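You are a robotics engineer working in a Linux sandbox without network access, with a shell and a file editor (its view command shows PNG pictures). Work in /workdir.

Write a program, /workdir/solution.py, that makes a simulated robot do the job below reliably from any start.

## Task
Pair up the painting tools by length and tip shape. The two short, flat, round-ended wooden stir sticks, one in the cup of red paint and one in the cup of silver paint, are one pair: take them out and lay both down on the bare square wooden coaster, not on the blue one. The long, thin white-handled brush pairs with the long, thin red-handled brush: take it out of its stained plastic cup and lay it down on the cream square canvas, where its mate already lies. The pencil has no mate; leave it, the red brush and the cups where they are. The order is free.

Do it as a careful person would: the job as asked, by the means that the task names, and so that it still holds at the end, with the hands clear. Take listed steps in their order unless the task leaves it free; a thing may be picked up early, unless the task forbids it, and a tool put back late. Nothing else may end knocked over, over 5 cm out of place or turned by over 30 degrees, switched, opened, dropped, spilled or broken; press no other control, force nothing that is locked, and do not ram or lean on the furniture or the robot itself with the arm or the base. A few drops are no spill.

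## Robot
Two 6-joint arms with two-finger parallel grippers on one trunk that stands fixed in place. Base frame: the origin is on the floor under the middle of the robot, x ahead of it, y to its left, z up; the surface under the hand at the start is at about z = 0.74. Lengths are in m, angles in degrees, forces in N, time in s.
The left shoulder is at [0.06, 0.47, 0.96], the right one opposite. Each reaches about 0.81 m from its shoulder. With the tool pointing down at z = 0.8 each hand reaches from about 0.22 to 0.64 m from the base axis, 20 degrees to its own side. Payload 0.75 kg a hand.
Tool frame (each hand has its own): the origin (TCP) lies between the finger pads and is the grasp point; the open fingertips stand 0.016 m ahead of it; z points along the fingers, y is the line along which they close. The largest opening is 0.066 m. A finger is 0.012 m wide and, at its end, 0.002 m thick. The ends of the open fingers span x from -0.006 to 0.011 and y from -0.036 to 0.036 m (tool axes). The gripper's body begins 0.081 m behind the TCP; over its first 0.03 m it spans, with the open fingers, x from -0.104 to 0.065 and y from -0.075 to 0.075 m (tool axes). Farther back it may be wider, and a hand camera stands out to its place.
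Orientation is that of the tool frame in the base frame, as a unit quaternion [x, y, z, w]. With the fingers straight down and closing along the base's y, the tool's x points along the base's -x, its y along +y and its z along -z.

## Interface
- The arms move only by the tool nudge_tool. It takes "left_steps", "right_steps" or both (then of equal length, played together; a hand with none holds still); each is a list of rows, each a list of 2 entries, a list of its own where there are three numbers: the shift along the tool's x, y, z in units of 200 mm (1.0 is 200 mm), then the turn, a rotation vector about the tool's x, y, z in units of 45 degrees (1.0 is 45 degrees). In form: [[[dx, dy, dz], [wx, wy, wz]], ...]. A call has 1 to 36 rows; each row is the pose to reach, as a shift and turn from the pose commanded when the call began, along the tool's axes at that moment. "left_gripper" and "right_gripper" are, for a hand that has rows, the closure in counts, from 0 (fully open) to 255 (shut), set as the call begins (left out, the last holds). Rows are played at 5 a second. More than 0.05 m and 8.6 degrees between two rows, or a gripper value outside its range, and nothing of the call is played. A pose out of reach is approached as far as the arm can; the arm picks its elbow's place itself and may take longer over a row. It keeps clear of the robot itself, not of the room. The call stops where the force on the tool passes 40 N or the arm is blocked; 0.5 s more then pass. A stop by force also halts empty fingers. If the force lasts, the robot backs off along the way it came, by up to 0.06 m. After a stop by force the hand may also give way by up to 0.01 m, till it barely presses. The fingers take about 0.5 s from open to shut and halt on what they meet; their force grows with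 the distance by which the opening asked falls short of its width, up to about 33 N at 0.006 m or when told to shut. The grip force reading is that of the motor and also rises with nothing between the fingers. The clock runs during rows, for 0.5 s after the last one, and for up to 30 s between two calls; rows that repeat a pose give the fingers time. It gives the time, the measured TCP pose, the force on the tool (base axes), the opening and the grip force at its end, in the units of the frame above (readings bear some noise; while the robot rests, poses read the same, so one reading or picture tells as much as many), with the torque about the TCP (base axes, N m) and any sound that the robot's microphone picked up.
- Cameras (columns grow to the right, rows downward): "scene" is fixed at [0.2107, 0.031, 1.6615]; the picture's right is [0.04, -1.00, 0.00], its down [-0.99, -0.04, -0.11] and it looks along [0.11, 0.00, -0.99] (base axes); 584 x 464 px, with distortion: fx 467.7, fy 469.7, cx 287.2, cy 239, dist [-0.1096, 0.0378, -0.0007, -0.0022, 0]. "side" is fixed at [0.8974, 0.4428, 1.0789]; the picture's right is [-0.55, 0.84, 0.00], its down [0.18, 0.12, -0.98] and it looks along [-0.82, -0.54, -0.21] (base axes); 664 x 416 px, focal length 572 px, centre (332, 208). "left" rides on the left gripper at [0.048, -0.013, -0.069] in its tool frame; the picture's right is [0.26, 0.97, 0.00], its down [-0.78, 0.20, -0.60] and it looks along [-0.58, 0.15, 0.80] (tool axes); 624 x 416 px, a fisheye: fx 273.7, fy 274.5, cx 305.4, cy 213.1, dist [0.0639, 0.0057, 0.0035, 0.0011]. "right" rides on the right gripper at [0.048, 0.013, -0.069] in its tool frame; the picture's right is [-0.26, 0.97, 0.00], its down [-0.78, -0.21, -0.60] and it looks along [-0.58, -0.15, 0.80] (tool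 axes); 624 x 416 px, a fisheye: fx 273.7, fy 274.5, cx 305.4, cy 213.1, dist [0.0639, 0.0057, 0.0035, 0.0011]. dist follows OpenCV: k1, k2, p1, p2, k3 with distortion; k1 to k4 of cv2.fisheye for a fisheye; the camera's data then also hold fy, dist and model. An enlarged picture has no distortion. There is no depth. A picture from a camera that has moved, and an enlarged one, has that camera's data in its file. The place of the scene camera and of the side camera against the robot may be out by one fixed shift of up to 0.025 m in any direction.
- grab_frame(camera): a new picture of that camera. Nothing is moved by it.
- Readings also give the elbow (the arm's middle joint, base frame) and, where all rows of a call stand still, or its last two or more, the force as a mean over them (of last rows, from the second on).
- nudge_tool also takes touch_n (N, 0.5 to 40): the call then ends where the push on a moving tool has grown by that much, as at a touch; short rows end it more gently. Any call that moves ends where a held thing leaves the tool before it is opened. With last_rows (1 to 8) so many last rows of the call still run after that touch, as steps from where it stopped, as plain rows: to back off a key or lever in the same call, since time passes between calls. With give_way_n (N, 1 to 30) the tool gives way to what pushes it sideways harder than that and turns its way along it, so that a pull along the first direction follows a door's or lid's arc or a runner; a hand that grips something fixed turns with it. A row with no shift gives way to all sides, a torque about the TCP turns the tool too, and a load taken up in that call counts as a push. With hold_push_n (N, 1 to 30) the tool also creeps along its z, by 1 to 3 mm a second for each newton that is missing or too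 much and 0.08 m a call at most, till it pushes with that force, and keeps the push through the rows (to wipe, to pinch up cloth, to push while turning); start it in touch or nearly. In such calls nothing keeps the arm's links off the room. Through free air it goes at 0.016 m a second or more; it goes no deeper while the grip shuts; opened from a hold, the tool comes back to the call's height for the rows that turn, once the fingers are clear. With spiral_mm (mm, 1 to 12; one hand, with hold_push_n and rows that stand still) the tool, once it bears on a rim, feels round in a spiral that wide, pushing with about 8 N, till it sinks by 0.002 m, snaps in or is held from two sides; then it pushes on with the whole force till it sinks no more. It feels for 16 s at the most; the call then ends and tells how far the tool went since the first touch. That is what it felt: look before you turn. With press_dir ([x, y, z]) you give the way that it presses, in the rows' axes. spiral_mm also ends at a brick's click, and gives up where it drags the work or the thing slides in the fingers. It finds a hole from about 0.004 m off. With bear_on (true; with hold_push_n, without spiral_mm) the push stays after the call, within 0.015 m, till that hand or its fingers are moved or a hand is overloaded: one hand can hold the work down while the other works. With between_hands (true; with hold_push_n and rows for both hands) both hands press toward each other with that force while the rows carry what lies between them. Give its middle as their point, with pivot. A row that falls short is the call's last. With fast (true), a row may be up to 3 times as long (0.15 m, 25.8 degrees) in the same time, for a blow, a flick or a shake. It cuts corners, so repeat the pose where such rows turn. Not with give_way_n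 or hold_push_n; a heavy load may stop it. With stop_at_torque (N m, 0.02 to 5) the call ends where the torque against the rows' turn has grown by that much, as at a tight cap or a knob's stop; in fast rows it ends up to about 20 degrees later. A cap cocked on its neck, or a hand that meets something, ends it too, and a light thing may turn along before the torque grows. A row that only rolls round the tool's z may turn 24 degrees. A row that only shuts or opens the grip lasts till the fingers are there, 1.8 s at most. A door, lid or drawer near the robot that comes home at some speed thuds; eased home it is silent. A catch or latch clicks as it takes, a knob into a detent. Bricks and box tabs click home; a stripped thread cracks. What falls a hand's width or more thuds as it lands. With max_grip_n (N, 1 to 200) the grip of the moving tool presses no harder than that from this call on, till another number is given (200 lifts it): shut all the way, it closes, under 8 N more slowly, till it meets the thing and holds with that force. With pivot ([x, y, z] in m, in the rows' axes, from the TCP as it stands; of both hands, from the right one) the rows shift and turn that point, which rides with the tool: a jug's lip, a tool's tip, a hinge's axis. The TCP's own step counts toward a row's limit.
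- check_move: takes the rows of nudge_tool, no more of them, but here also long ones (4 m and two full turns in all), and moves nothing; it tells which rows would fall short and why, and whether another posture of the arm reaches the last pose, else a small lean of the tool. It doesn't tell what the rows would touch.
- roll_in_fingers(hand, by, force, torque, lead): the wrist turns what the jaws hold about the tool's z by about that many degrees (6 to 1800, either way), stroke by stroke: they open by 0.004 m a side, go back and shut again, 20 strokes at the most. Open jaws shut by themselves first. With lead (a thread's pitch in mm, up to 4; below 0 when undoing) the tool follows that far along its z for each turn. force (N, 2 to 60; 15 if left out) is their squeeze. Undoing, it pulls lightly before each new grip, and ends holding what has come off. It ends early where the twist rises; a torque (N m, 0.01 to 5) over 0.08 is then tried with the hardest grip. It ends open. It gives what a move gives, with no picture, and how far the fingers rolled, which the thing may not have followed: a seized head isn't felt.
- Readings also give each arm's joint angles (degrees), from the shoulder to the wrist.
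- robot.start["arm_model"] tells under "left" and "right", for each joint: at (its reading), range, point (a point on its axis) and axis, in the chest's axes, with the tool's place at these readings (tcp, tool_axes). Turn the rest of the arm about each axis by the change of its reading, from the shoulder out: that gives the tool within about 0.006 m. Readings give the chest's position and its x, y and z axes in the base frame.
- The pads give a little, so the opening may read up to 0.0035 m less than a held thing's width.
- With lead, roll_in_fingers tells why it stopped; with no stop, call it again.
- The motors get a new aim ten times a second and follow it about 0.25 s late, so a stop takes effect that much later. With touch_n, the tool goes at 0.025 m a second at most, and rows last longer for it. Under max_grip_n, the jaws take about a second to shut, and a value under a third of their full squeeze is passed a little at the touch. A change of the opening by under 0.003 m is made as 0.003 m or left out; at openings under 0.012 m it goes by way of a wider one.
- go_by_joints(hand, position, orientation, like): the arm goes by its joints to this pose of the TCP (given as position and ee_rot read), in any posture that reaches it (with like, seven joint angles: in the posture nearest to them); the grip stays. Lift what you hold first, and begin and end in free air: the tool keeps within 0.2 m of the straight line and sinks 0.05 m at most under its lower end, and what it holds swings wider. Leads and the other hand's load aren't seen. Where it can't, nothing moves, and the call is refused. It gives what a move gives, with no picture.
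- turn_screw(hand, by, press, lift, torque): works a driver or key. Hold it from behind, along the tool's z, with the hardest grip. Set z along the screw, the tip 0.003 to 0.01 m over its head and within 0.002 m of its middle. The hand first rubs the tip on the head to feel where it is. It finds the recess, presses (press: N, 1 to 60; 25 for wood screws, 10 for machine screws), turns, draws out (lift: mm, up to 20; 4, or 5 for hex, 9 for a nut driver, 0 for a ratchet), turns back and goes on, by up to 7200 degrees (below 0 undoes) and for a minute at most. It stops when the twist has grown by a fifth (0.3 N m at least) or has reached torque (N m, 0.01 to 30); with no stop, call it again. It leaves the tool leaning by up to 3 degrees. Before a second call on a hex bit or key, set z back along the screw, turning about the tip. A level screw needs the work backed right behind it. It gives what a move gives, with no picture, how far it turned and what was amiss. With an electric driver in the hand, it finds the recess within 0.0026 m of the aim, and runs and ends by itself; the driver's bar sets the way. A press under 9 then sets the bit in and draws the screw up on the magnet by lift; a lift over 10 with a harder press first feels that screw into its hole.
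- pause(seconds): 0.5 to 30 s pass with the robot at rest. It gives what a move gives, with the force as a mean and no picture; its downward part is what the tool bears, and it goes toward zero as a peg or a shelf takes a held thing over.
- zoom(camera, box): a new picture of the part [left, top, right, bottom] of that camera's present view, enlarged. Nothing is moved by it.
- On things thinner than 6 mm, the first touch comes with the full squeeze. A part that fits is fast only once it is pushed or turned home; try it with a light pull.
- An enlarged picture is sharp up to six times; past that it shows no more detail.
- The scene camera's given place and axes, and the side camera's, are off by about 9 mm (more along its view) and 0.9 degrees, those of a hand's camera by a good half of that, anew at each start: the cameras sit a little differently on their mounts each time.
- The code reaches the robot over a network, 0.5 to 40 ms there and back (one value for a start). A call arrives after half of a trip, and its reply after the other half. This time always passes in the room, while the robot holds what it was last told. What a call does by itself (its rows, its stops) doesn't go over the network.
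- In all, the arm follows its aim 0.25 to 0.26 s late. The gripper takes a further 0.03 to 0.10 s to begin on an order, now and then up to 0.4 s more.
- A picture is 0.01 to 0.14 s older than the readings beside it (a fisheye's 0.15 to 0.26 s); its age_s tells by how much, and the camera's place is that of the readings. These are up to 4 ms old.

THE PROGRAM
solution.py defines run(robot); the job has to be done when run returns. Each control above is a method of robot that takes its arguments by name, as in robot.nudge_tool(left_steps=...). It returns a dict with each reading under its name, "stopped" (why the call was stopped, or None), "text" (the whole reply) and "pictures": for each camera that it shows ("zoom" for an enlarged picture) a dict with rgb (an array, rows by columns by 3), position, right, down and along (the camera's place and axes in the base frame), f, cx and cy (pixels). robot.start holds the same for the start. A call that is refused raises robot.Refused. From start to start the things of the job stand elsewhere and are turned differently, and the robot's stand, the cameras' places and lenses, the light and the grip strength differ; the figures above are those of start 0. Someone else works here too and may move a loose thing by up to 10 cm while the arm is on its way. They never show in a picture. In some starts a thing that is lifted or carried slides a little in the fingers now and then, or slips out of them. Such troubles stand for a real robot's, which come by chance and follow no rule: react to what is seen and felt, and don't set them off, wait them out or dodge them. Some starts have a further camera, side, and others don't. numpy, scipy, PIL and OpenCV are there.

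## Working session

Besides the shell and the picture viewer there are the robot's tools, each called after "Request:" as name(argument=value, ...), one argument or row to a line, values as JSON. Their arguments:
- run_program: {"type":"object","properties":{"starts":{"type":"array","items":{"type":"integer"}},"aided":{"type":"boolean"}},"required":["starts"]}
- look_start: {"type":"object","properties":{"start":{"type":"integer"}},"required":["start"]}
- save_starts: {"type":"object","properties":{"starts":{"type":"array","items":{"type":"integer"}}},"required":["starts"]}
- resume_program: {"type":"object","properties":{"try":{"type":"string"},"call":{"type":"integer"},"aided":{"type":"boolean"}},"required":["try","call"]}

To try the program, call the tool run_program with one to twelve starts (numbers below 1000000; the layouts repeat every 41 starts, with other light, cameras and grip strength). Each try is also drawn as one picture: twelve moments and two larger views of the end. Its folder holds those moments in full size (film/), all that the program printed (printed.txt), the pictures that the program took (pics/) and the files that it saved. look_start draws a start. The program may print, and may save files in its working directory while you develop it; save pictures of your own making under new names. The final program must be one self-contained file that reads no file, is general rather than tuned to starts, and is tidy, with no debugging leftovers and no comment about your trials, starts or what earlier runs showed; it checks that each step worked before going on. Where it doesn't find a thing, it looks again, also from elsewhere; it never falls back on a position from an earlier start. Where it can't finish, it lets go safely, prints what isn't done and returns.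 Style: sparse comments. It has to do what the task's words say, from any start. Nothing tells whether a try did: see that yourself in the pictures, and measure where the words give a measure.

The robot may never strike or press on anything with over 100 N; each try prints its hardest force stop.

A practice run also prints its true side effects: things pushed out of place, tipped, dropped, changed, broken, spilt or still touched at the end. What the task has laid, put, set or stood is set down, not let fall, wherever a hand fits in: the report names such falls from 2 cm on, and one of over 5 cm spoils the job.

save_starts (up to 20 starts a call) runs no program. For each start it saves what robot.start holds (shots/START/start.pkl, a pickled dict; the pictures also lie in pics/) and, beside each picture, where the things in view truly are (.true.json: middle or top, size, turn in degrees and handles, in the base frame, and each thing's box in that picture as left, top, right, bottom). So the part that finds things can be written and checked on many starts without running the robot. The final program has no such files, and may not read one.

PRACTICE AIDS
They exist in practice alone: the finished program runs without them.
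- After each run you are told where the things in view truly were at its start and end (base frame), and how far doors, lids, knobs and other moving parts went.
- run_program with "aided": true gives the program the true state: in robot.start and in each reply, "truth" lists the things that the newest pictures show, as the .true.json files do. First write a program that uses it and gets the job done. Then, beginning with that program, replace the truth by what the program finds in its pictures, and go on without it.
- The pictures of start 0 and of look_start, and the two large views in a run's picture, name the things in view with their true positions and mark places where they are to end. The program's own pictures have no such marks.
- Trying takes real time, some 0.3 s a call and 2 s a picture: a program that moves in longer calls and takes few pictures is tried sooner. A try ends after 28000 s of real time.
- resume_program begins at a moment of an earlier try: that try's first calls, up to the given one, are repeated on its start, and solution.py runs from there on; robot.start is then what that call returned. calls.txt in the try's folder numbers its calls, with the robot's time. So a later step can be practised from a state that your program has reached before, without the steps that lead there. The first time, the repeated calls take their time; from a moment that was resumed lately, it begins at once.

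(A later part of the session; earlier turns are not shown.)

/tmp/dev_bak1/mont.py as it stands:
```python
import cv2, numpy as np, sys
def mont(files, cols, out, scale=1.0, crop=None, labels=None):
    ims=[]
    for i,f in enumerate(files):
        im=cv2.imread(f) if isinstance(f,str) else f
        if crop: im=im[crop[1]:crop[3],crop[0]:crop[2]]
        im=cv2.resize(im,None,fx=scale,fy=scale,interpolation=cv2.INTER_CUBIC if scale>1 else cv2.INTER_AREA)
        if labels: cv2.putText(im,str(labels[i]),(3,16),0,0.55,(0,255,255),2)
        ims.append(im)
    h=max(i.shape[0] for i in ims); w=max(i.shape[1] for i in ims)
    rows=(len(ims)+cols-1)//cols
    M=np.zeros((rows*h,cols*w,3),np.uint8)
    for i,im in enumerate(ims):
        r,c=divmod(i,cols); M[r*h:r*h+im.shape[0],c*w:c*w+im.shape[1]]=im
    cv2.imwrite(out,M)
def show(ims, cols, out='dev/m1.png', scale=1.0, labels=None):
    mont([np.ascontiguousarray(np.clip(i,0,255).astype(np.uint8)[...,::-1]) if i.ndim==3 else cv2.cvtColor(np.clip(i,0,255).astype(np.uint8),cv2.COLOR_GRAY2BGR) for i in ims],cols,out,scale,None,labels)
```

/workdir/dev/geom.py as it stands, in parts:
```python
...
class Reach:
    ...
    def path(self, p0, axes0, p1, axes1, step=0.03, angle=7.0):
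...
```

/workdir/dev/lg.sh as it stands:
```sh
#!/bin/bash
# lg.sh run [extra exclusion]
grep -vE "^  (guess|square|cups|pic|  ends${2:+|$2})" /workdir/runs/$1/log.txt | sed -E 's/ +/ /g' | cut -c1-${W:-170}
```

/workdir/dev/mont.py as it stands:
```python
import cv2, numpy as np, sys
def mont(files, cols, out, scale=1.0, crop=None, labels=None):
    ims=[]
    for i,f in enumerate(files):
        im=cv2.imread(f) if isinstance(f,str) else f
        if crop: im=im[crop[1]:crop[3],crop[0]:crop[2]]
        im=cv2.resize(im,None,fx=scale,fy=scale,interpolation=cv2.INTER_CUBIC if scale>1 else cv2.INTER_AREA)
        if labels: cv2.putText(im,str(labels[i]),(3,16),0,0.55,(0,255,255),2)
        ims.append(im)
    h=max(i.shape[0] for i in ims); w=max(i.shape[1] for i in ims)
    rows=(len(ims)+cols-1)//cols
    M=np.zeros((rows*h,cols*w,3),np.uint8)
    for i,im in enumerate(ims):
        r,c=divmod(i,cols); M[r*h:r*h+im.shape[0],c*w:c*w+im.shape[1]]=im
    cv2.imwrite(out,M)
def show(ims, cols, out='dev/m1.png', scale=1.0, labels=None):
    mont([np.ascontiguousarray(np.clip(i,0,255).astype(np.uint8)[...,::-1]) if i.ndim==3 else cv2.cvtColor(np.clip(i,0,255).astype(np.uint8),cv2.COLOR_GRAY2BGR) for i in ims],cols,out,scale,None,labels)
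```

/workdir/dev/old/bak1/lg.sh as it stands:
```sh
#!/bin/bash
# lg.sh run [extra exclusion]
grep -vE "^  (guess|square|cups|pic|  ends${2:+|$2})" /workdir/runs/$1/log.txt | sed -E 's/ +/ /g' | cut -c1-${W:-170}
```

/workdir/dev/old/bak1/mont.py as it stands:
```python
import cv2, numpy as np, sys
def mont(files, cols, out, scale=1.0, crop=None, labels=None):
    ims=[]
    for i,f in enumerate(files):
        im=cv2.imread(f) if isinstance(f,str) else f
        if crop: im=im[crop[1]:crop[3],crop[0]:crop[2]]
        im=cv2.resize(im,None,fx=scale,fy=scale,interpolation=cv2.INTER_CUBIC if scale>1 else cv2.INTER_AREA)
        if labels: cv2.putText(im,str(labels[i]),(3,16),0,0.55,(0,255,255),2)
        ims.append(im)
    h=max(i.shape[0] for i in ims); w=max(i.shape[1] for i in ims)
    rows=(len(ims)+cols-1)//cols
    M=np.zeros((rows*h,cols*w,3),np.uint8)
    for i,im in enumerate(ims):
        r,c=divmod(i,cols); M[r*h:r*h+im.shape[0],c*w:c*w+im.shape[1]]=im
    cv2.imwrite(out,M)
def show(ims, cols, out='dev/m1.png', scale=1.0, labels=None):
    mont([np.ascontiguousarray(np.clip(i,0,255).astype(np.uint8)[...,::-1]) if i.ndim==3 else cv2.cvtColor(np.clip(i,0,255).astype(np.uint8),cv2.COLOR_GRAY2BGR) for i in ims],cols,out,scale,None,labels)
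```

```bash
cd /workdir; dev/lg.sh 014_start21 "move" | cut -c1-200; grep -n "pic " runs/014_start21/log.txt | tail -22 | cut -c1-100
```

```text
 rod white brush [ 2.411 4.693 17.208] [ 0.115 -0.268 -159.868 0. ] 0.927 0.8195 like 1.0
 rod silver stir stick [ -1.328 -3.078 -15.024] [-0.697 -0.453 98.791 -1.4 ] 0.9912 0.9386 like 0.9167
 rod red stir stick [ -0.853 -0.428 -18.275] [ 0.415 0.305 37.448 0.31 ] 0.9504 0.9236 like 1.0
SEEN wooden coaster [ 0.541 -0.022 0.746] 40 False err [4.125 6.372 3. ] -140.0 0
SEEN canvas [0.365 0.31 0.776] 0 False err [ 4.78 9.622 18. ] -90.0 0
SEEN white brush [0.559 0.217 0.814] -160 True False err [4.754 9.482 0. ] 110.0 30
SEEN silver stir stick [ 0.385 -0.069 0.791] 98 True False err [2.243 8.111 0. ] 11.0 36
SEEN red stir stick [0.35 0.099 0.791] 38 True False err [4.209 9.83 0. ] -45.0 36
PLAN white brush 22 left 70 0.05 0.0 [0.37 0.27 0.776] 8.156 0.0 0.6428
 mount [-8.859 0.703 0.831] 0.9816
 rod white brush [-12.311 -15.096 -2.525] [ 0.726 0.979 -2.349 0. ] 0.9448 0.7525 like 1.0
register [-12.311 -15.096 -2.525] [-12.311 -15.096 0. ]
 rod white brush [0.352 0.325 0.153] [-0.263 0.432 -0.127 0. ] 0.9171 0.7455 like 1.0
 rod white brush [0.386 1.238 0.155] [-0.21 0.531 -0.097 0. ] 0.8603 0.686 like 0.8922
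 centre [ 1.792 -0.926 -0.116]
TRUTH open [0.554, 0.208, 0.814] 110.0 30 [0.743, 0.885] exp [0.547 0.202 0.81 ] -254 31 across 2
TRUTH closed [0.555, 0.206, 0.814] 110.0 30 [0.743, 0.886] exp [0.549 0.201 0.81 ] -253 31 across 2
gripped 0.0055 0.0502 70.6074 0.0032
PLAN lay white brush [0.358 0.255 0.776] 8.156 0.0 0.4128
carry heights [91 86 86 84 82 79 76 65 54 50 40 32 28 25 22 18 15 15 13 13 11 8 6 4 0 0 0 0 0]
DROP white brush 3 29 [0.553 0.217 0.897]
 laid? white brush 0.9657 [0.34 0.295 0.78 ]
 rod white brush [ 3.959 -0.466 -0.299] [ 0.006 -0.103 -3.957 0. ] 0.6743 like 0.75
 rod silver stir stick [ -1.184 -3.195 -15.221] [-0.673 -0.415 98.803 -1.145] 0.9936 0.9435 like 0.9167
 rod red stir stick [ -0.721 -0.436 -18.202] [ 0.304 0.279 37.58 -0.425] 0.949 0.9264 like 1.0
SEEN wooden coaster [ 0.529 -0.037 0.746] 40 False err [-8.156 -8.724 3. ] -140.0 0
SEEN canvas [0.352 0.295 0.776] 0 False err [-7.532 -5.474 18. ] -90.0 0
SEEN white brush [0.344 0.294 0.78 ] 1 False True err [-220.573 23.059 35.701] -75.0 90
SEEN silver stir stick [ 0.373 -0.084 0.791] 98 True False err [-10.07 -6.95 0. ] 11.0 36
SEEN red stir stick [0.338 0.084 0.791] 38 True False err [-8.171 -5.184 0. ] -45.0 36
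PLAN white brush 50 left 90 0.056 0 [0.352 0.255 0.776] -1.2555 0.0 0.3431
 rod white brush [40.991 -2.486 0.693] [ 0.012 -0.67 -2.462 0. ] 0.7973 like 0.0
register [40.991 -2.486 0.693] [ 23.184 -17.583 0. ]
 rod white brush [ 5.762 3.664 -3.807] [ 0.025 0.466 -0.956 0. ] 0.7929 like 0.0
 rod white brush [ 4.19 0.883 -0.713] [0.031 0.75 0.066 0. ] 0.7603 like 0.0
TRUTH open [0.565, 0.271, 0.744] -75.0 90 [0.738, 0.75] exp [0.396 0.294 0.777] -92 90 across 17
TRUTH closed [0.565, 0.271, 0.744] -75.0 90 [0.738, 0.75] exp [0.398 0.294 0.777] -92 91 across 17
gripped 0.0062 0.0592 88.7505 0.0128
PLAN lay white brush [0.387 0.252 0.776] -1.2555 0.0 0.3431
carry heights [0 0 0 0 0]
 marks [-0.04 -0.03 0.004] 0.4523 0.7982
TRUTH hover [0.565, 0.271, 0.744] -75.0 90 [0.738, 0.75] exp [0.386 0.254 0.818] -91 90 across 16
refound [-40. -30. 0.] 0.0
 rod silver stir stick [ -0.7 -3.206 -15.278] [-0.697 -0.427 98.816 -1.26 ] 0.9934 0.9431 like 0.9167
 rod red stir stick [ -0.283 -0.493 -18.54 ] [ 0.32 0.279 37.552 -0.087] 0.9484 0.9128 like 1.0
SEEN wooden coaster [ 0.564 -0.039 0.746] 40 False err [ 27.352 -11.208 3. ] -140.0 0
SEEN canvas [0.388 0.296 0.776] 0 False err [28.159 -7.482 18. ] -90.0 0
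SEEN silver stir stick [ 0.408 -0.086 0.791] 98 True False err [25.416 -9.447 0. ] 11.0 36
SEEN red stir stick [0.373 0.081 0.791] 38 True False err [27.308 -7.691 0. ] -45.0 36
PLAN lay white brush [0.388 0.296 0.776] 4.8613 0.0 0.0
carry heights [54 39 24 9 0 0 0 0 0 0 0 0 0 0 0 0]
32:  pic 8 call 13 zoom {'camera': 'left', 'box': [149, 0, 462, 312]}
35:  pic 9 call 15 zoom {'camera': 'left', 'box': [122, 0, 502, 380]}
38:  pic 10 call 16 grab_frame {'camera': 'scene'}
41:  pic 10 call 18 grab_frame {'camera': 'scene'}
55:  pic 10 call 27 grab_frame {'camera': 'scene'}
58:  pic 11 call 28 zoom {'camera': 'scene', 'box': [140, 247, 237, 344]}
62:  pic 12 call 29 zoom {'camera': 'scene', 'box': [265, 265, 423, 423]}
68:  pic 13 call 30 zoom {'camera': 'scene', 'box': [176, 182, 273, 279]}
70:  pic 14 call 31 zoom {'camera': 'scene', 'box': [232, 225, 330, 322]}
79:  pic 15 call 33 zoom {'camera': 'left', 'box': [146, 0, 503, 357]}
84:  pic 16 call 35 zoom {'camera': 'left', 'box': [152, 0, 465, 312]}
88:  pic 17 call 37 zoom {'camera': 'left', 'box': [146, 0, 480, 333]}
95:  pic 18 call 42 grab_frame {'camera': 'scene'}
98:  pic 18 call 44 grab_frame {'camera': 'scene'}
107:  pic 18 call 49 grab_frame {'camera': 'left'}
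109:  pic 19 call 50 grab_frame {'camera': 'scene'}
113:  pic 19 call 52 grab_frame {'camera': 'scene'}
116:  pic 20 call 53 zoom {'camera': 'scene', 'box': [139, 248, 237, 345]}
120:  pic 21 call 54 zoom {'camera': 'scene', 'box': [265, 266, 423, 424]}
123:  pic 22 call 55 zoom {'camera': 'scene', 'box': [176, 182, 273, 279]}
125:  pic 23 call 56 zoom {'camera': 'scene', 'box': [232, 225, 330, 322]}
134:  pic 24 call 58 grab_frame {'camera': 'left'}
```

```bash
cd /workdir; dev/lg.sh 014_start13 "move|rod|laid|lying" | grep -v "SEEN wooden\|SEEN canvas\|SEEN white" | cut -c1-190
```

```text
SEEN silver stir stick [ 0.34 -0.164 0.791] 98 True False err [ 6.593 13.211 0. ] 11.0 36
SEEN red stir stick [0.304 0.006 0.791] 39 True False err [ 8.462 16.941 0. ] -45.0 36
PLAN white brush 20 left 62 0.05 0.0 [0.316 0.258 0.776] 196.6478 0.0 0.4879
 mount [-4.515 5.98 4.963] 0.9869
register [ -6.524 -11.314 0.949] [ -6.524 -11.314 0. ]
 centre [ 0.242 -0.672 1.509]
TRUTH open [0.504, 0.108, 0.814] 110.0 30 [0.743, 0.885] exp [0.506 0.106 0.816] -254 28 across 2
TRUTH closed [0.505, 0.106, 0.814] 110.0 30 [0.743, 0.885] exp [0.509 0.105 0.816] -254 28 across 3
gripped 0.0064 0.0487 62.8922 0.0042
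PLAN lay white brush [0.316 0.248 0.776] 186.6478 0.0 0.4675
carry heights [98 92 89 86 66 54 49 44 40 34 29 23 18 12 6 0 0 0]
DROP white brush 17 18 [0.349 0.25 0.821]
SEEN silver stir stick [ 0.333 -0.175 0.791] 98 True False err [0.05 1.891 0. ] 11.0 36
SEEN red stir stick [ 0.298 -0.005 0.791] 39 True False err [1.9 5.585 0. ] -45.0 36
PLAN white brush 50 left 90 0.056 0 [0.31 0.17 0.776] 164.2316 0.0 0.3427
register [-4.517 1.559 -3.316] [-11.041 -9.755 0. ]
TRUTH open [0.321, 0.24, 0.776] 99.0 90 [0.77, 0.782] exp [0.32 0.243 0.777] -264 92 across 3
TRUTH closed [0.32, 0.241, 0.775] 98.0 90 [0.769, 0.782] exp [0.32 0.243 0.776] -264 92 across 2
gripped 0.0066 0.055 90.1359 0.0088
PLAN lay white brush [0.306 0.172 0.776] 164.2316 0.0 0.3427
carry heights [0 0 0 0 0 0 0]
 marks [-0.002 -0.004 0.004] 0.6322 0.8987
TRUTH hover [0.305, 0.17, 0.817] 80.0 85 [0.805, 0.829] exp [0.305 0.174 0.82 ] 75 88 across 5
refound [-2. -4. 0.] 0.0
register [-2. -4. 0.] [-13.041 -13.755 0. ]
down [ 2.173 -4.296 -5.261] [0.304 0.168 0.776] 164.2316
TRUTH down [0.305, 0.16, 0.776] 76.0 90 [0.769, 0.782] exp [0.306 0.164 0.777] 74 88 across 2
SEEN silver stir stick [ 0.327 -0.177 0.791] 98 True False err [-6.427 -0.491 0. ] 11.0 36
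SEEN red stir stick [ 0.291 -0.008 0.791] 39 True False err [-4.659 3.177 0. ] -45.0 36
PLAN silver stir stick 24 right 54 0.02 0.0 [ 0.578 -0.074 0.746] 361.2874 0.0 1.8022
 mount [-1.229 -3.385 -0.723] 0.99
register [ 4.395 7.178 -4.847] [-8.646 -6.577 0. ]
 centre [ 2.22 1.833 -1.883]
 centre [ 1.661 0.167 -3.444]
TRUTH open [0.333, -0.177, 0.791] 11.0 36 [0.744, 0.838] exp [ 0.33 -0.172 0.783] 12 34 across -1
TRUTH closed [0.332, -0.177, 0.791] 9.0 36 [0.744, 0.838] exp [ 0.329 -0.172 0.782] 12 34 across -3
gripped 0.0075 0.0218 55.2899 0.0002
PLAN lay silver stir stick [ 0.582 -0.067 0.746] 361.2874 0.0 2.323
carry heights [99 99 98 97 65 32 29 26 25 25 25 25 25 25 17 15 15 15 15 15]
DROP silver stir stick 9 20 [ 0.433 -0.145 0.826]
SEEN red stir stick [ 0.296 -0.001 0.791] 39 True False err [-0.315 10.287 0. ] -45.0 36
SEEN silver stir stick [0.534 0.314 0.791] 35 True False err [ 78.202 457.51 50. ] -23.0 90
PLAN silver stir stick 20 left 46 0.02 0.0 [ 0.59 -0.043 0.746] 321.2763 0.0 8.702
SEEN silver stir stick [0.534 0.313 0.791] 34 True False err [ 77.773 457.093 50. ] -23.0 90
SEEN red stir stick [ 0.296 -0.001 0.791] 39 True False err [-0.32 10.281 0. ] -45.0 36
PLAN silver stir stick 20 left 46 0.02 0.0 [ 0.59 -0.043 0.746] 321.272 0.0 8.7031
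SEEN red stir stick [ 0.296 -0.001 0.791] 39 True False err [-0.318 10.287 0. ] -45.0 36
SEEN silver stir stick [ 0.463 -0.137 0.741] 70 False False err [6.775 7.492 0. ] -23.0 90
PLAN silver stir stick 50 right 102 0.0399 0 [ 0.584 -0.062 0.746] 194.3393 16.0 7.2686
SEEN silver stir stick [0.538 0.303 0.791] 17 True False err [ 82.003 447.284 50. ] -23.0 90
SEEN red stir stick [ 0.296 -0.001 0.791] 39 True False err [-0.313 10.284 0. ] -45.0 36
PLAN silver stir stick 16 left 42 0.02 0.0 [ 0.574 -0.064 0.746] 321.2767 0.0 8.7037
register [ 86.85 -14.513 -1.681] [ 6.354 -21.09 0. ]
SEEN silver stir stick [0.66 0.478 0.791] 51 True False err [204.085 621.789 50. ] -23.0 90
SEEN red stir stick [ 0.311 -0.015 0.791] 39 True False err [14.763 -4.178 0. ] -45.0 36
PLAN silver stir stick 4 left 34 0.02 0.0 [ 0.589 -0.078 0.746] 321.2891 0.0 29.5545
SEEN silver stir stick [ 0.646 -0.234 0.741] 2 False False err [190.295 -89.708 0. ] -23.0 90
SEEN red stir stick [ 0.311 -0.015 0.791] 39 True False err [14.751 -4.178 0. ] -45.0 36
PLAN silver stir stick 22 right 78 0.0137 0 [ 0.599 -0.081 0.746] 371.2933 0.0 12.8637
SEEN silver stir stick [ 0.655 -0.233 0.741] 3 False False err [198.638 -89.071 0. ] -23.0 90
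SEEN red stir stick [ 0.311 -0.015 0.791] 39 True False err [14.764 -4.182 0. ] -45.0 36
PLAN red stir stick 38 right 46 0.02 0.0 [ 0.594 -0.055 0.746] 371.2953 0.0 12.8638
register [-11.353 11.914 -10.458] [-4.998 -9.175 0. ]
 centre [ 2.33 -0.696 -2.443]
TRUTH open [0.296, -0.011, 0.791] -45.0 36 [0.744, 0.838] exp [ 0.298 -0.002 0.784] -47 36 across -1
TRUTH closed [0.296, -0.011, 0.791] -44.0 36 [0.744, 0.838] exp [ 0.298 -0.005 0.779] -47 36 across 0
gripped 0.0073 0.0215 45.9374 -0.0028
PLAN lay red stir stick [ 0.583 -0.043 0.746] 371.2953 0.0 12.2737
carry heights [97 97 95 93 85 56 25 22 20 17 14 11 7 6 6 6 6 6 6 6 6]
DROP red stir stick 12 21 [ 0.434 -0.045 0.808]
SEEN silver stir stick [0.647 0.491 0.791] 44 True False err [191.161 635.442 50. ] -23.0 90
SEEN red stir stick [ 0.462 -0.027 0.741] 18 False False err [1.349 5.609 0. ] -75.0 90
PLAN red stir stick 50 right 66 0.0399 0 [ 0.576 -0.038 0.746] 384.289 0.0 15.3697
register [ 3.876 -0.976 -2.103] [ -1.123 -10.151 0. ]
TRUTH open [0.461, -0.033, 0.741] -75.0 90 [0.74, 0.742] exp [ 0.466 -0.027 0.745] -73 92 across -2
TRUTH closed [0.462, -0.032, 0.741] -76.0 90 [0.74, 0.742] exp [ 0.47 -0.026 0.745] -73 92 across -3
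gripped 0.0088 0.0469 65.5948 0.0201
TEXT right joints allow a turn about the tool's z of: [120.0, -220.0] | stopped in row 4 (right hand): the held thing left the tool; the commanded pose is now the measure
SEEN silver stir stick [0.546 0.299 0.791] 18 True False err [ 89.762 443.385 50. ] -23.0 90
SEEN red stir stick [ 0.46 -0.032 0.741] 17 False False err [1.861 5.138 0. ] -77.0 90
PLAN red stir stick 50 right 66 0.0251 15 [ 0.578 -0.037 0.746] 374.3355 0.0 16.3502
register [-8.904 -4.647 14.715] [-10.027 -14.798 0. ]
TRUTH open [0.458, -0.037, 0.741] -77.0 90 [0.74, 0.742] exp [ 0.444 -0.027 0.74 ] -59 84 across -19
TRUTH closed [0.459, -0.031, 0.741] -67.0 90 [0.74, 0.742] exp [ 0.447 -0.024 0.742] -58 84 across -9
SEEN silver stir stick [0.643 0.485 0.791] 48 True False err [186.673 628.602 50. ] -23.0 90
SEEN red stir stick [ 0.459 -0.036 0.741] 28 False False err [0.69 4.471 0. ] -64.0 90
PLAN red stir stick 50 right 66 0.0399 15 [ 0.589 -0.06 0.746] 394.3388 0.0 14.7627
register [ 0.912 -1.63 4.075] [ -9.115 -16.428 0. ]
TRUTH open [0.458, -0.04, 0.741] -64.0 90 [0.74, 0.742] exp [ 0.457 -0.028 0.745] -46 89 across -18
TEXT right joints allow a turn about the tool's z of: [160.0, -190.0] | stopped in row 7 (right hand): the held thing left the tool; the commanded pose is now the measure
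SEEN silver stir stick [0.537 0.311 0.791] 30 True False err [ 80.962 454.666 50. ] -23.0 90
SEEN red stir stick [ 0.459 -0.033 0.741] 27 False False err [-0.215 4.579 0. ] -65.0 90
PLAN red stir stick 50 right 66 0.0399 15 [ 0.576 -0.038 0.746] 384.3237 0.0 15.6213
register [3.576 0.352 0.299] [ -5.54 -16.075 0. ]
TRUTH open [0.459, -0.038, 0.741] -65.0 90 [0.74, 0.742] exp [ 0.461 -0.027 0.745] -48 91 across -17
TRUTH closed [0.458, -0.034, 0.741] -65.0 90 [0.74, 0.742] exp [ 0.461 -0.022 0.746] -48 92 across -17
gripped 0.0092 0.0466 63.8811 0.0194
TEXT right joints allow a turn about the tool's z of: [160.0, -190.0] | stopped in row 4 (right hand): the held thing left the tool; the commanded pose is now the measure
SEEN silver stir stick [0.647 0.488 0.791] 38 True False err [191.455 631.968 50. ] -23.0 90
SEEN red stir stick [ 0.454 -0.032 0.741] 32 False False err [1.675 4.841 0. ] -61.0 90
PLAN red stir stick 50 right 66 0.0399 15 [ 0.574 -0.039 0.746] 394.2928 0.0 15.4714
register [ 1.235 -0.702 0.7 ] [ -4.305 -16.778 0. ]
TRUTH open [0.452, -0.037, 0.741] -61.0 90 [0.74, 0.742] exp [ 0.452 -0.025 0.745] -44 92 across -17
TRUTH closed [0.452, -0.032, 0.741] -62.0 90 [0.74, 0.743] exp [ 0.452 -0.021 0.746] -43 92 across -19
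gripped 0.0095 0.0468 64.2239 0.0197
TEXT right joints allow a turn about the tool's z of: [160.0, -180.0] | stopped in row 4 (right hand): the held thing left the tool; the commanded pose is now the measure
SEEN silver stir stick [ 0.652 -0.228 0.741] 3 False False err [195.577 -84.323 0. ] -23.0 90
SEEN red stir stick [ 0.452 -0.034 0.741] 34 False False err [0.321 4.504 0. ] -59.0 90
PLAN red stir stick 50 right 66 0.0399 15 [ 0.574 -0.039 0.746] 394.3096 0.0 12.5409
register [ 2.798 0.223 -0.41 ] [ -1.506 -16.555 0. ]
TRUTH open [0.452, -0.039, 0.741] -59.0 90 [0.74, 0.742] exp [ 0.45 -0.029 0.746] -41 91 across -18
TRUTH closed [0.453, -0.039, 0.741] -59.0 90 [0.74, 0.742] exp [ 0.451 -0.024 0.747] -41 92 across -18
SEEN silver stir stick [0.652 0.487 0.791] 37 True False err [196.373 631.183 50. ] -23.0 90
SEEN red stir stick [ 0.452 -0.041 0.741] 34 False False err [0.217 4.835 0. ] -58.0 90
```

```bash
cd /workdir; grep -E "rod red|PLAN red|TRUTH closed" runs/014_start13/log.txt | sed -n '/PLAN red stir stick 50/,$p' | sed -E 's/ +/ /g' | cut -c1-150 | head -40; dev/lg.sh 014_start20 "move|laid|lying" | grep -v "SEEN wooden\|SEEN canvas\|rod s\|rod r" | cut -c1-170 | sed -n '12,60p'
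```

```text
PLAN red stir stick 50 right 66 0.0399 0 [ 0.576 -0.038 0.746] 384.289 0.0 15.3697
 rod red stir stick [ 3.876 -0.976 -2.103] [ 0.569 -1.762 -1.034 -0.047] 0.9496 like 1.0
 rod red stir stick [-1.015 0.42 1.581] [-0.17 0.443 -0.06 -0.718] 0.8965 like 1.0
 rod red stir stick [ 0.533 -1.471 -0.651] [-0.011 -0.089 -0.048 -0.814] 0.885 like 1.0
TRUTH closed [0.462, -0.032, 0.741] -76.0 90 [0.74, 0.742] exp [ 0.47 -0.026 0.745] -73 92 across -3
 rod red stir stick [ 0.301 1.138 -0.08 ] [ 0.093 0.32 1.127 -14.918] 0.8127 like 0.0
 rod red stir stick [-3.009 1.145 -0.627] [ 0.021 -0.18 1.505 0.568] 0.3651 like 0.8168
 rod red stir stick [4.709 0.809 1.485] [-0.048 -0.103 -3.406 0.599] 0.472 like 0.0
 rod red stir stick [ 2.079 -0.026 -9.608] [ 0.015 -0.201 -60.392 -0.412] 0.2463 0.9018 like 0.1282
 rod red stir stick [ 2.355 0.916 -9.153] [ 1.689 -0.587 62.929 -1.099] 0.5604 0.9568 like 0.4139
 rod red stir stick [-0.23 -1.335 -1.163] [ 0.338 2.843 -4.484 6.96 ] 0.6065 0.8258 like 0.0
 rod red stir stick [ 0.62 -2.113 -6.054] [3.46 2.214 0.303 5.653] 0.9177 like 0.0
 rod red stir stick [0.166 1.185 1.899] [-0.543 0.665 2.285 -1.636] 0.996 like 0.0
 rod red stir stick [ -8.766 -3.208 -23.656] [ 1.593 -0.046 -0.618 0.158] 0.495 like 0.0
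 rod red stir stick [-2.685 -0.608 13.114] [ 1.917 -0.044 -0.661 -0.097] 0.4957 like 0.0
 rod red stir stick [-1.348 -0.289 0.222] [-0.608 0.71 2.349 1.991] 0.9946 like 0.0
 rod red stir stick [-3.089 1.169 -0.653] [ 0.021 -0.177 1.548 0.575] 0.3689 like 0.8174
 rod red stir stick [ 0.238 1.047 -0.093] [ 0.073 0.331 1.141 -14.844] 0.8076 like 0.0
 rod red stir stick [-2.996 0.461 -0.793] [ 0.069 0.065 -3.339 1.174] 0.456 like 0.0
 rod red stir stick [ 2.313 -0.271 -11.026] [ 0.456 0.23 41.085 4.289] 0.1475 0.9133 like 0.0
 rod red stir stick [ 1.588 1.742 -4.176] [ 0.732 0.144 62.795 -0.846] 0.3776 0.9781 like 0.7688
 rod red stir stick [-1.745 -1.284 -2.857] [ 0.321 2.702 -4.552 6.56 ] 0.5992 0.8261 like 0.0
 rod red stir stick [ 0.578 -2.071 -5.966] [3.414 2.218 0.271 5.666] 0.9218 like 0.0
 rod red stir stick [-0.947 0.083 0.052] [-0.642 0.556 2.38 -1.925] 0.9961 like 0.0
 rod red stir stick [-7.914 -0.481 38.753] [ 1.566 -0.149 -1.301 -0.516] 0.51 like 0.0
 rod red stir stick [ -8.392 0.43 -25.344] [ 1.351 -0.096 -0.544 0.307] 0.4977 like 0.0
 rod red stir stick [-1.329 -0.314 0.184] [-0.592 0.72 2.349 1.948] 0.995 like 0.0
 rod red stir stick [-2.085 2.19 -0.036] [ 0.03 -0.155 3.598 0.059] 0.307 like 0.8844
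 rod red stir stick [-2.507 0.166 0.385] [-0.141 -0.048 0.504 1.65 ] 0.2001 like 0.9795
 rod red stir stick [-2.186 -1.731 -0.906] [-0.285 -0.409 4.075 0.566] 0.4291 like 0.0
 rod red stir stick [-1.549 -0.3 1.835] [-2. 4.046 1.646 -2.757] 0.8984 like 1.0
PLAN red stir stick 50 right 66 0.0251 15 [ 0.578 -0.037 0.746] 374.3355 0.0 16.3502
 rod red stir stick [-8.904 -4.647 14.715] [-1.313 4.781 -0.873 0.318] 0.8295 like 1.0
 rod red stir stick [-2.882 0.384 1.639] [-0.334 0.877 0.458 -2.588] 0.6878 like 1.0
 rod red stir stick [ 1.627 0.514 -2.399] [ 0.096 -0.513 0.015 -1.087] 0.6423 like 1.0
TRUTH closed [0.459, -0.031, 0.741] -67.0 90 [0.74, 0.742] exp [ 0.447 -0.024 0.742] -58 84 across -9
 rod red stir stick [ 0.455 1.422 -0.044] [ 0.079 0.324 1.137 -14.709] 0.8121 like 0.0
 rod red stir stick [-1.55 2.302 -0.545] [0.027 0. 0.417 1.101] 0.3085 like 0.0
 rod red stir stick [-0.877 -0.556 -0.343] [ 0.227 -0.013 -0.517 1.522] 0.2829 like 0.9869
 rod red stir stick [ 0.878 -1.873 -5.978] [ -0.36 0.223 -59.896 0.914] 0.2202 0.8894 like 0.1995
 centre [-1.947 -2.629 2.223]
 centre [-2.202 -0.725 -0.073]
TRUTH open [0.504, 0.208, 0.814] 110.0 30 [0.743, 0.885] exp [0.498 0.201 0.812] -258 31 across 3
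TRUTH closed [0.504, 0.208, 0.814] 109.0 31 [0.743, 0.885] exp [0.498 0.201 0.811] -258 31 across 2
gripped 0.0051 0.0485 74.2969 0.0028
PLAN lay white brush [0.299 0.25 0.776] 1.3791 0.0 0.4528
carry heights [91 88 88 86 84 81 78 67 56 46 36 33 25 17 4 0 0 0 0 0 0 0 0 0 0 0 0 0 0 0]
DROP white brush 18 30 [0.368 0.238 0.82 ]
 rod white brush [-2.261 1.929 -0.348] [-0.019 -0.007 -0.485 0. ] 0.7134 like 0.5757
SEEN white brush [0.42 0.238 0.78 ] -70 False False err [-17.86 -1.351 15.652] -128.0 74
SEEN silver stir stick [ 0.322 -0.091 0.791] 99 True False err [-11.115 -13.719 0. ] 11.0 36
SEEN red stir stick [0.285 0.078 0.791] 39 True False err [-11.254 -10.877 0. ] -45.0 36
PLAN white brush 50 left 90 0.056 0 [0.291 0.329 0.776] 190.2735 0.0 0.5443
 rod white brush [ 23.113 -10.743 -27.209] [-1.437 -0.511 -3.821 0. ] 0.8378 like 0.0
register [ 23.113 -10.743 -27.209] [ 34.235 -21.075 0. ]
 rod white brush [-5.397 6.226 3.577] [0.207 0.125 2.189 0. ] 0.7743 like 0.0
 rod white brush [ 0.201 0.04 -1.716] [ 0.511 0.153 -0.522 0. ] 0.7274 like 0.0
TRUTH open [0.437, 0.238, 0.764] -128.0 74 [0.737, 0.791] exp [0.444 0.232 0.75 ] -162 92 across 34
TRUTH closed [0.445, 0.239, 0.764] -153.0 74 [0.737, 0.792] exp [0.443 0.234 0.745] -162 92 across 9
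 rod white brush [ 4.535 -2.716 0.156] [ 0.084 0.047 -1.528 0. ] 0.7521 like 0.7767
SEEN white brush [0.443 0.213 0.78 ] -62 False False err [ 5.993 -21.309 36.156] -152.0 90
SEEN silver stir stick [ 0.345 -0.101 0.791] 99 True False err [ 11.972 -24.432 0. ] 11.0 36
SEEN red stir stick [0.308 0.067 0.791] 39 True False err [ 11.863 -21.597 0. ] -45.0 36
PLAN white brush 50 left 90 0.056 0 [0.293 0.312 0.776] 197.8373 0.0 0.1734
 rod white brush [ -2.914 16.916 -15.723] [ 0.291 0.167 -5.847 0. ] 0.7957 like 0.9358
register [ -2.914 16.916 -15.723] [31.321 -4.158 0. ]
 rod white brush [-1.613 -1.636 2.049] [-1.028 -0.434 0.642 0. ] 0.7143 like 0.616
 rod white brush [-2.032 2.342 -2.849] [-0.828 -0.356 -0.081 0. ] 0.6537 like 0.6117
TRUTH open [0.437, 0.234, 0.744] -152.0 90 [0.738, 0.75] exp [0.436 0.23 0.746] -157 91 across 5
TRUTH closed [0.438, 0.234, 0.744] -152.0 89 [0.738, 0.75] exp [0.436 0.229 0.745] -157 91 across 5
gripped 0.0066 0.0567 90.8239 -0.0064
PLAN lay white brush [0.29 0.329 0.776] 197.8373 0.0 0.2948
carry heights [0 0 0 0 0 0 0 0 0 0 0 0 0 0 0 0 0]
 marks [0.03 0.03 0.004] 0.7625 1.3081
TRUTH hover [0.298, 0.336, 0.812] 113.0 90 [0.806, 0.818] exp [0.292 0.332 0.828] -252 80 across 5
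refound [30. 30. 0.] 0.0
SEEN silver stir stick [ 0.342 -0.085 0.791] 99 True False err [ 9.056 -7.504 0. ] 11.0 36
SEEN red stir stick [0.305 0.084 0.791] 39 True False err [ 8.982 -4.625 0. ] -45.0 36
PLAN lay white brush [0.312 0.26 0.776] 19.427 0.0 0.3427
carry heights [52 37 22 7 0 0 0 0 0 0 0 0 0 0 0 0 0 0]
 marks [-0.002 0.002 0.004] 0.0426 0.1304
TRUTH hover [0.312, 0.266, 0.818] -66.0 87 [0.809, 0.827] exp [0.315 0.263 0.832] -71 80 across 5
refound None inf
down [-0.101 -0.872 -4.27 ] [0.312 0.26 0.776] 19.427
TRUTH down [0.309, 0.262, 0.777] -66.0 89 [0.771, 0.783] exp [0.312 0.259 0.79 ] -70 80 across 4
 rod white brush [-0.812 4.305 -0.262] [ 0.017 -0.036 -1.452 0. ] 0.7952 like 0.0762
 rod white brush [ 2.859 2.575 -0.167] [ 0.029 -0.054 -4.86 0. ] 0.6292 like 0.8521
SEEN white brush [0.289 0.294 0.78 ] 25 False True err [-19.106 29.563 -0.167] -66.0 90
SEEN silver stir stick [ 0.342 -0.084 0.791] 99 True False err [ 9.056 -7.5 0. ] 11.0 36
```

```bash
cd /workdir; python3 - <<'E'
import sys,pickle; sys.path.insert(0,'dev')
from mont import show
ims=[];lab=[]
for r,ns in (('014_start21',[1]),('014_start16',[1]),('014_start13',[3,9]),('014_start20',[1,2])):
    L=pickle.load(open(f'runs/{r}/log.pkl','rb'))
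    S=[(i,k) for i,k in enumerate(L) if k['tag']=='survey']
    for n in ns: ims.append(S[n][1]['pic']['rgb']); lab.append(f'{r} {S[n][0]}')
show(ims,3,scale=1.1,labels=lab)
E
```

```text
(no output)
```

View /workdir/dev/m1.png

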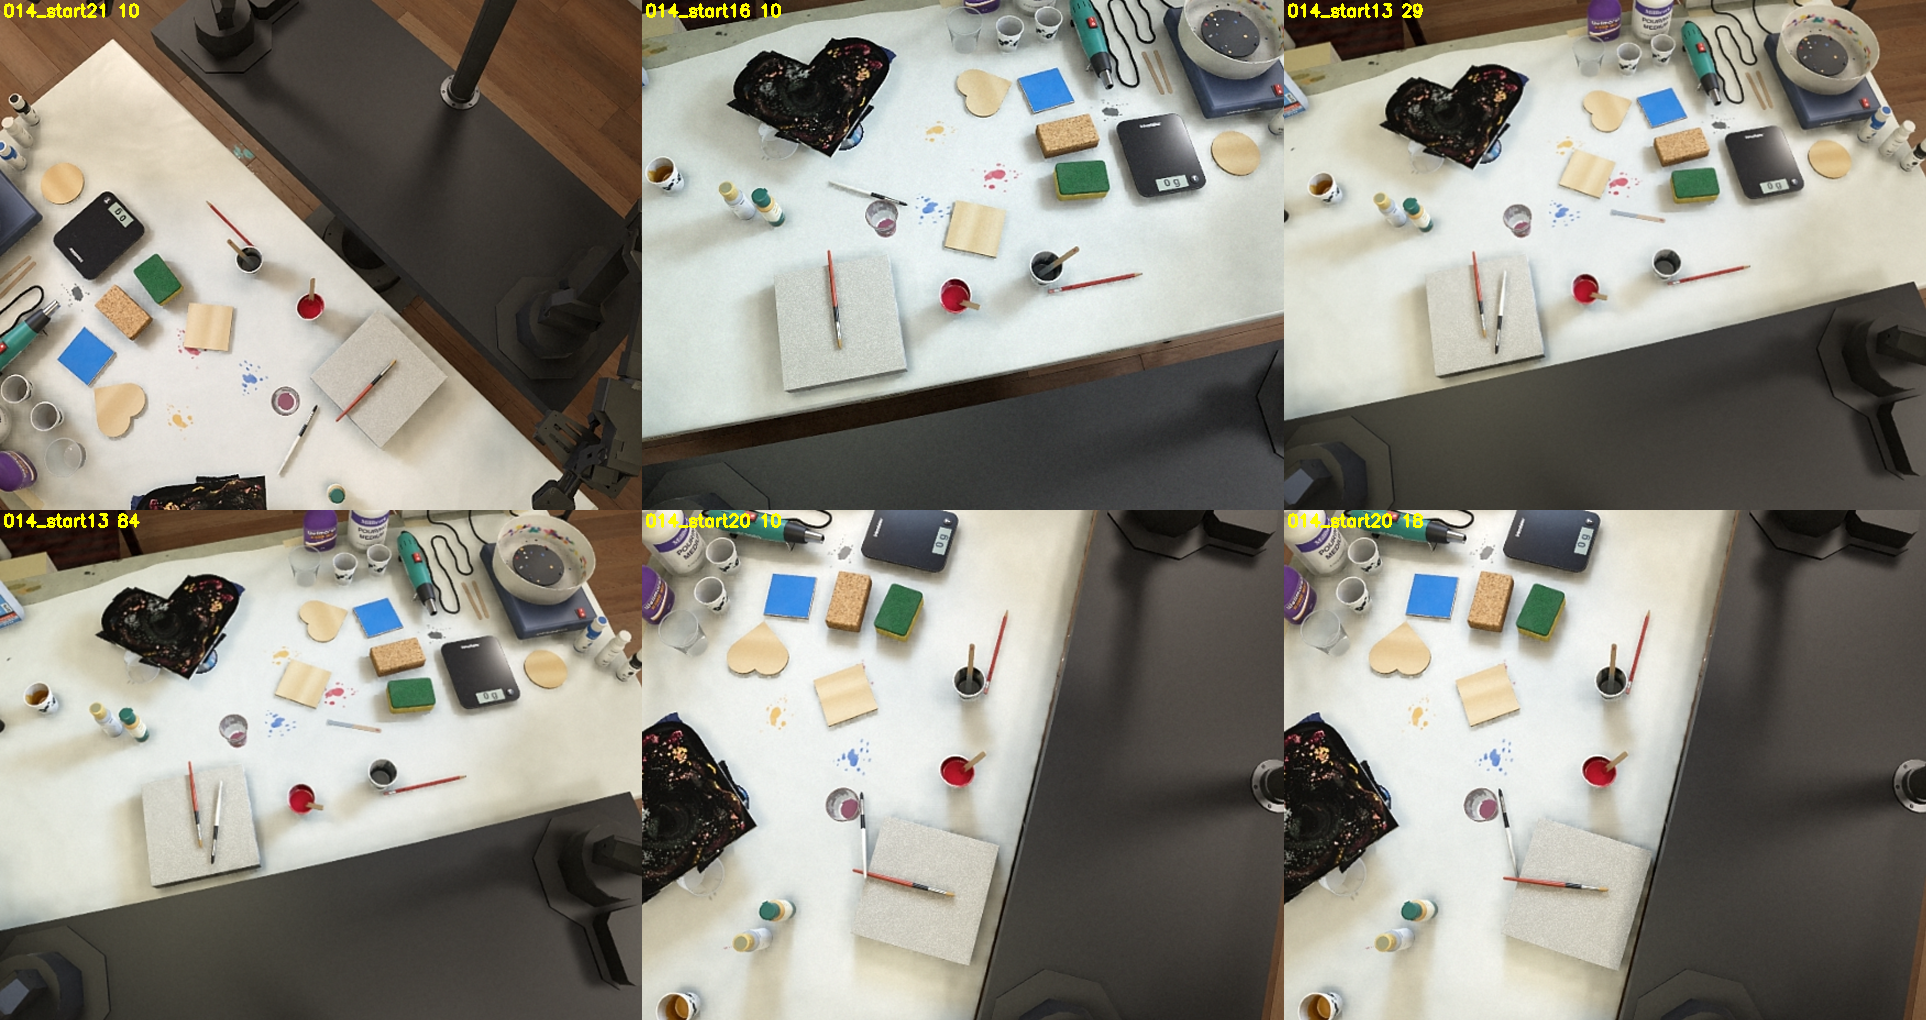

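```bash
cd /workdir; ls; ls dev; wc -l dev/*.py; cat dev/build.sh
```

```text
dev
pics
runs
shots
solution.py
start0
a.txt
b.txt
base0.py
build.sh
dbg.py
dims.py
drops.py
exp2.py
exp3.py
find.py
fing.py
fing2.py
fit.py
geom.py
hov.py
ident.py
ident0.pkl
ident1.pkl
ident10.pkl
ident15.pkl
ident2.pkl
ident4.pkl
job.py
lg.sh
m1.png
m2.png
mont.py
mounts.pkl
old
plan.py
rolls.py
sm.py
sub.py
t_fit.py
t_hov2.py
t_hover.py
t_lib.py
t_plan.py
t_scene.py
v.py
    13 dev/base0.py
    64 dev/dbg.py
    34 dev/dims.py
    29 dev/drops.py
    63 dev/exp2.py
    82 dev/exp3.py
   289 dev/find.py
    20 dev/fing.py
    47 dev/fing2.py
   393 dev/fit.py
   179 dev/geom.py
     8 dev/hov.py
    66 dev/ident.py
   381 dev/job.py
    17 dev/mont.py
   214 dev/plan.py
    16 dev/rolls.py
    10 dev/sm.py
     4 dev/sub.py
    34 dev/t_fit.py
    26 dev/t_hov2.py
    35 dev/t_hover.py
    23 dev/t_lib.py
    38 dev/t_plan.py
    21 dev/t_scene.py
     5 dev/v.py
  2111 total
#!/bin/bash
# build.sh dev [extra.py]  |  build.sh final
cd /workdir
if [ "$1" = final ]; then cat dev/{geom,fit,find,plan,job}.py | grep -vE '^\s*(LOG|KEEP|SURVEY|TRUTH)\(' > solution.py
else cat dev/{geom,fit,find,plan,job}.py $2 dev/dbg.py > solution.py; fi
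python3 -m py_compile solution.py && wc -l solution.py; rm -rf __pycache__
```

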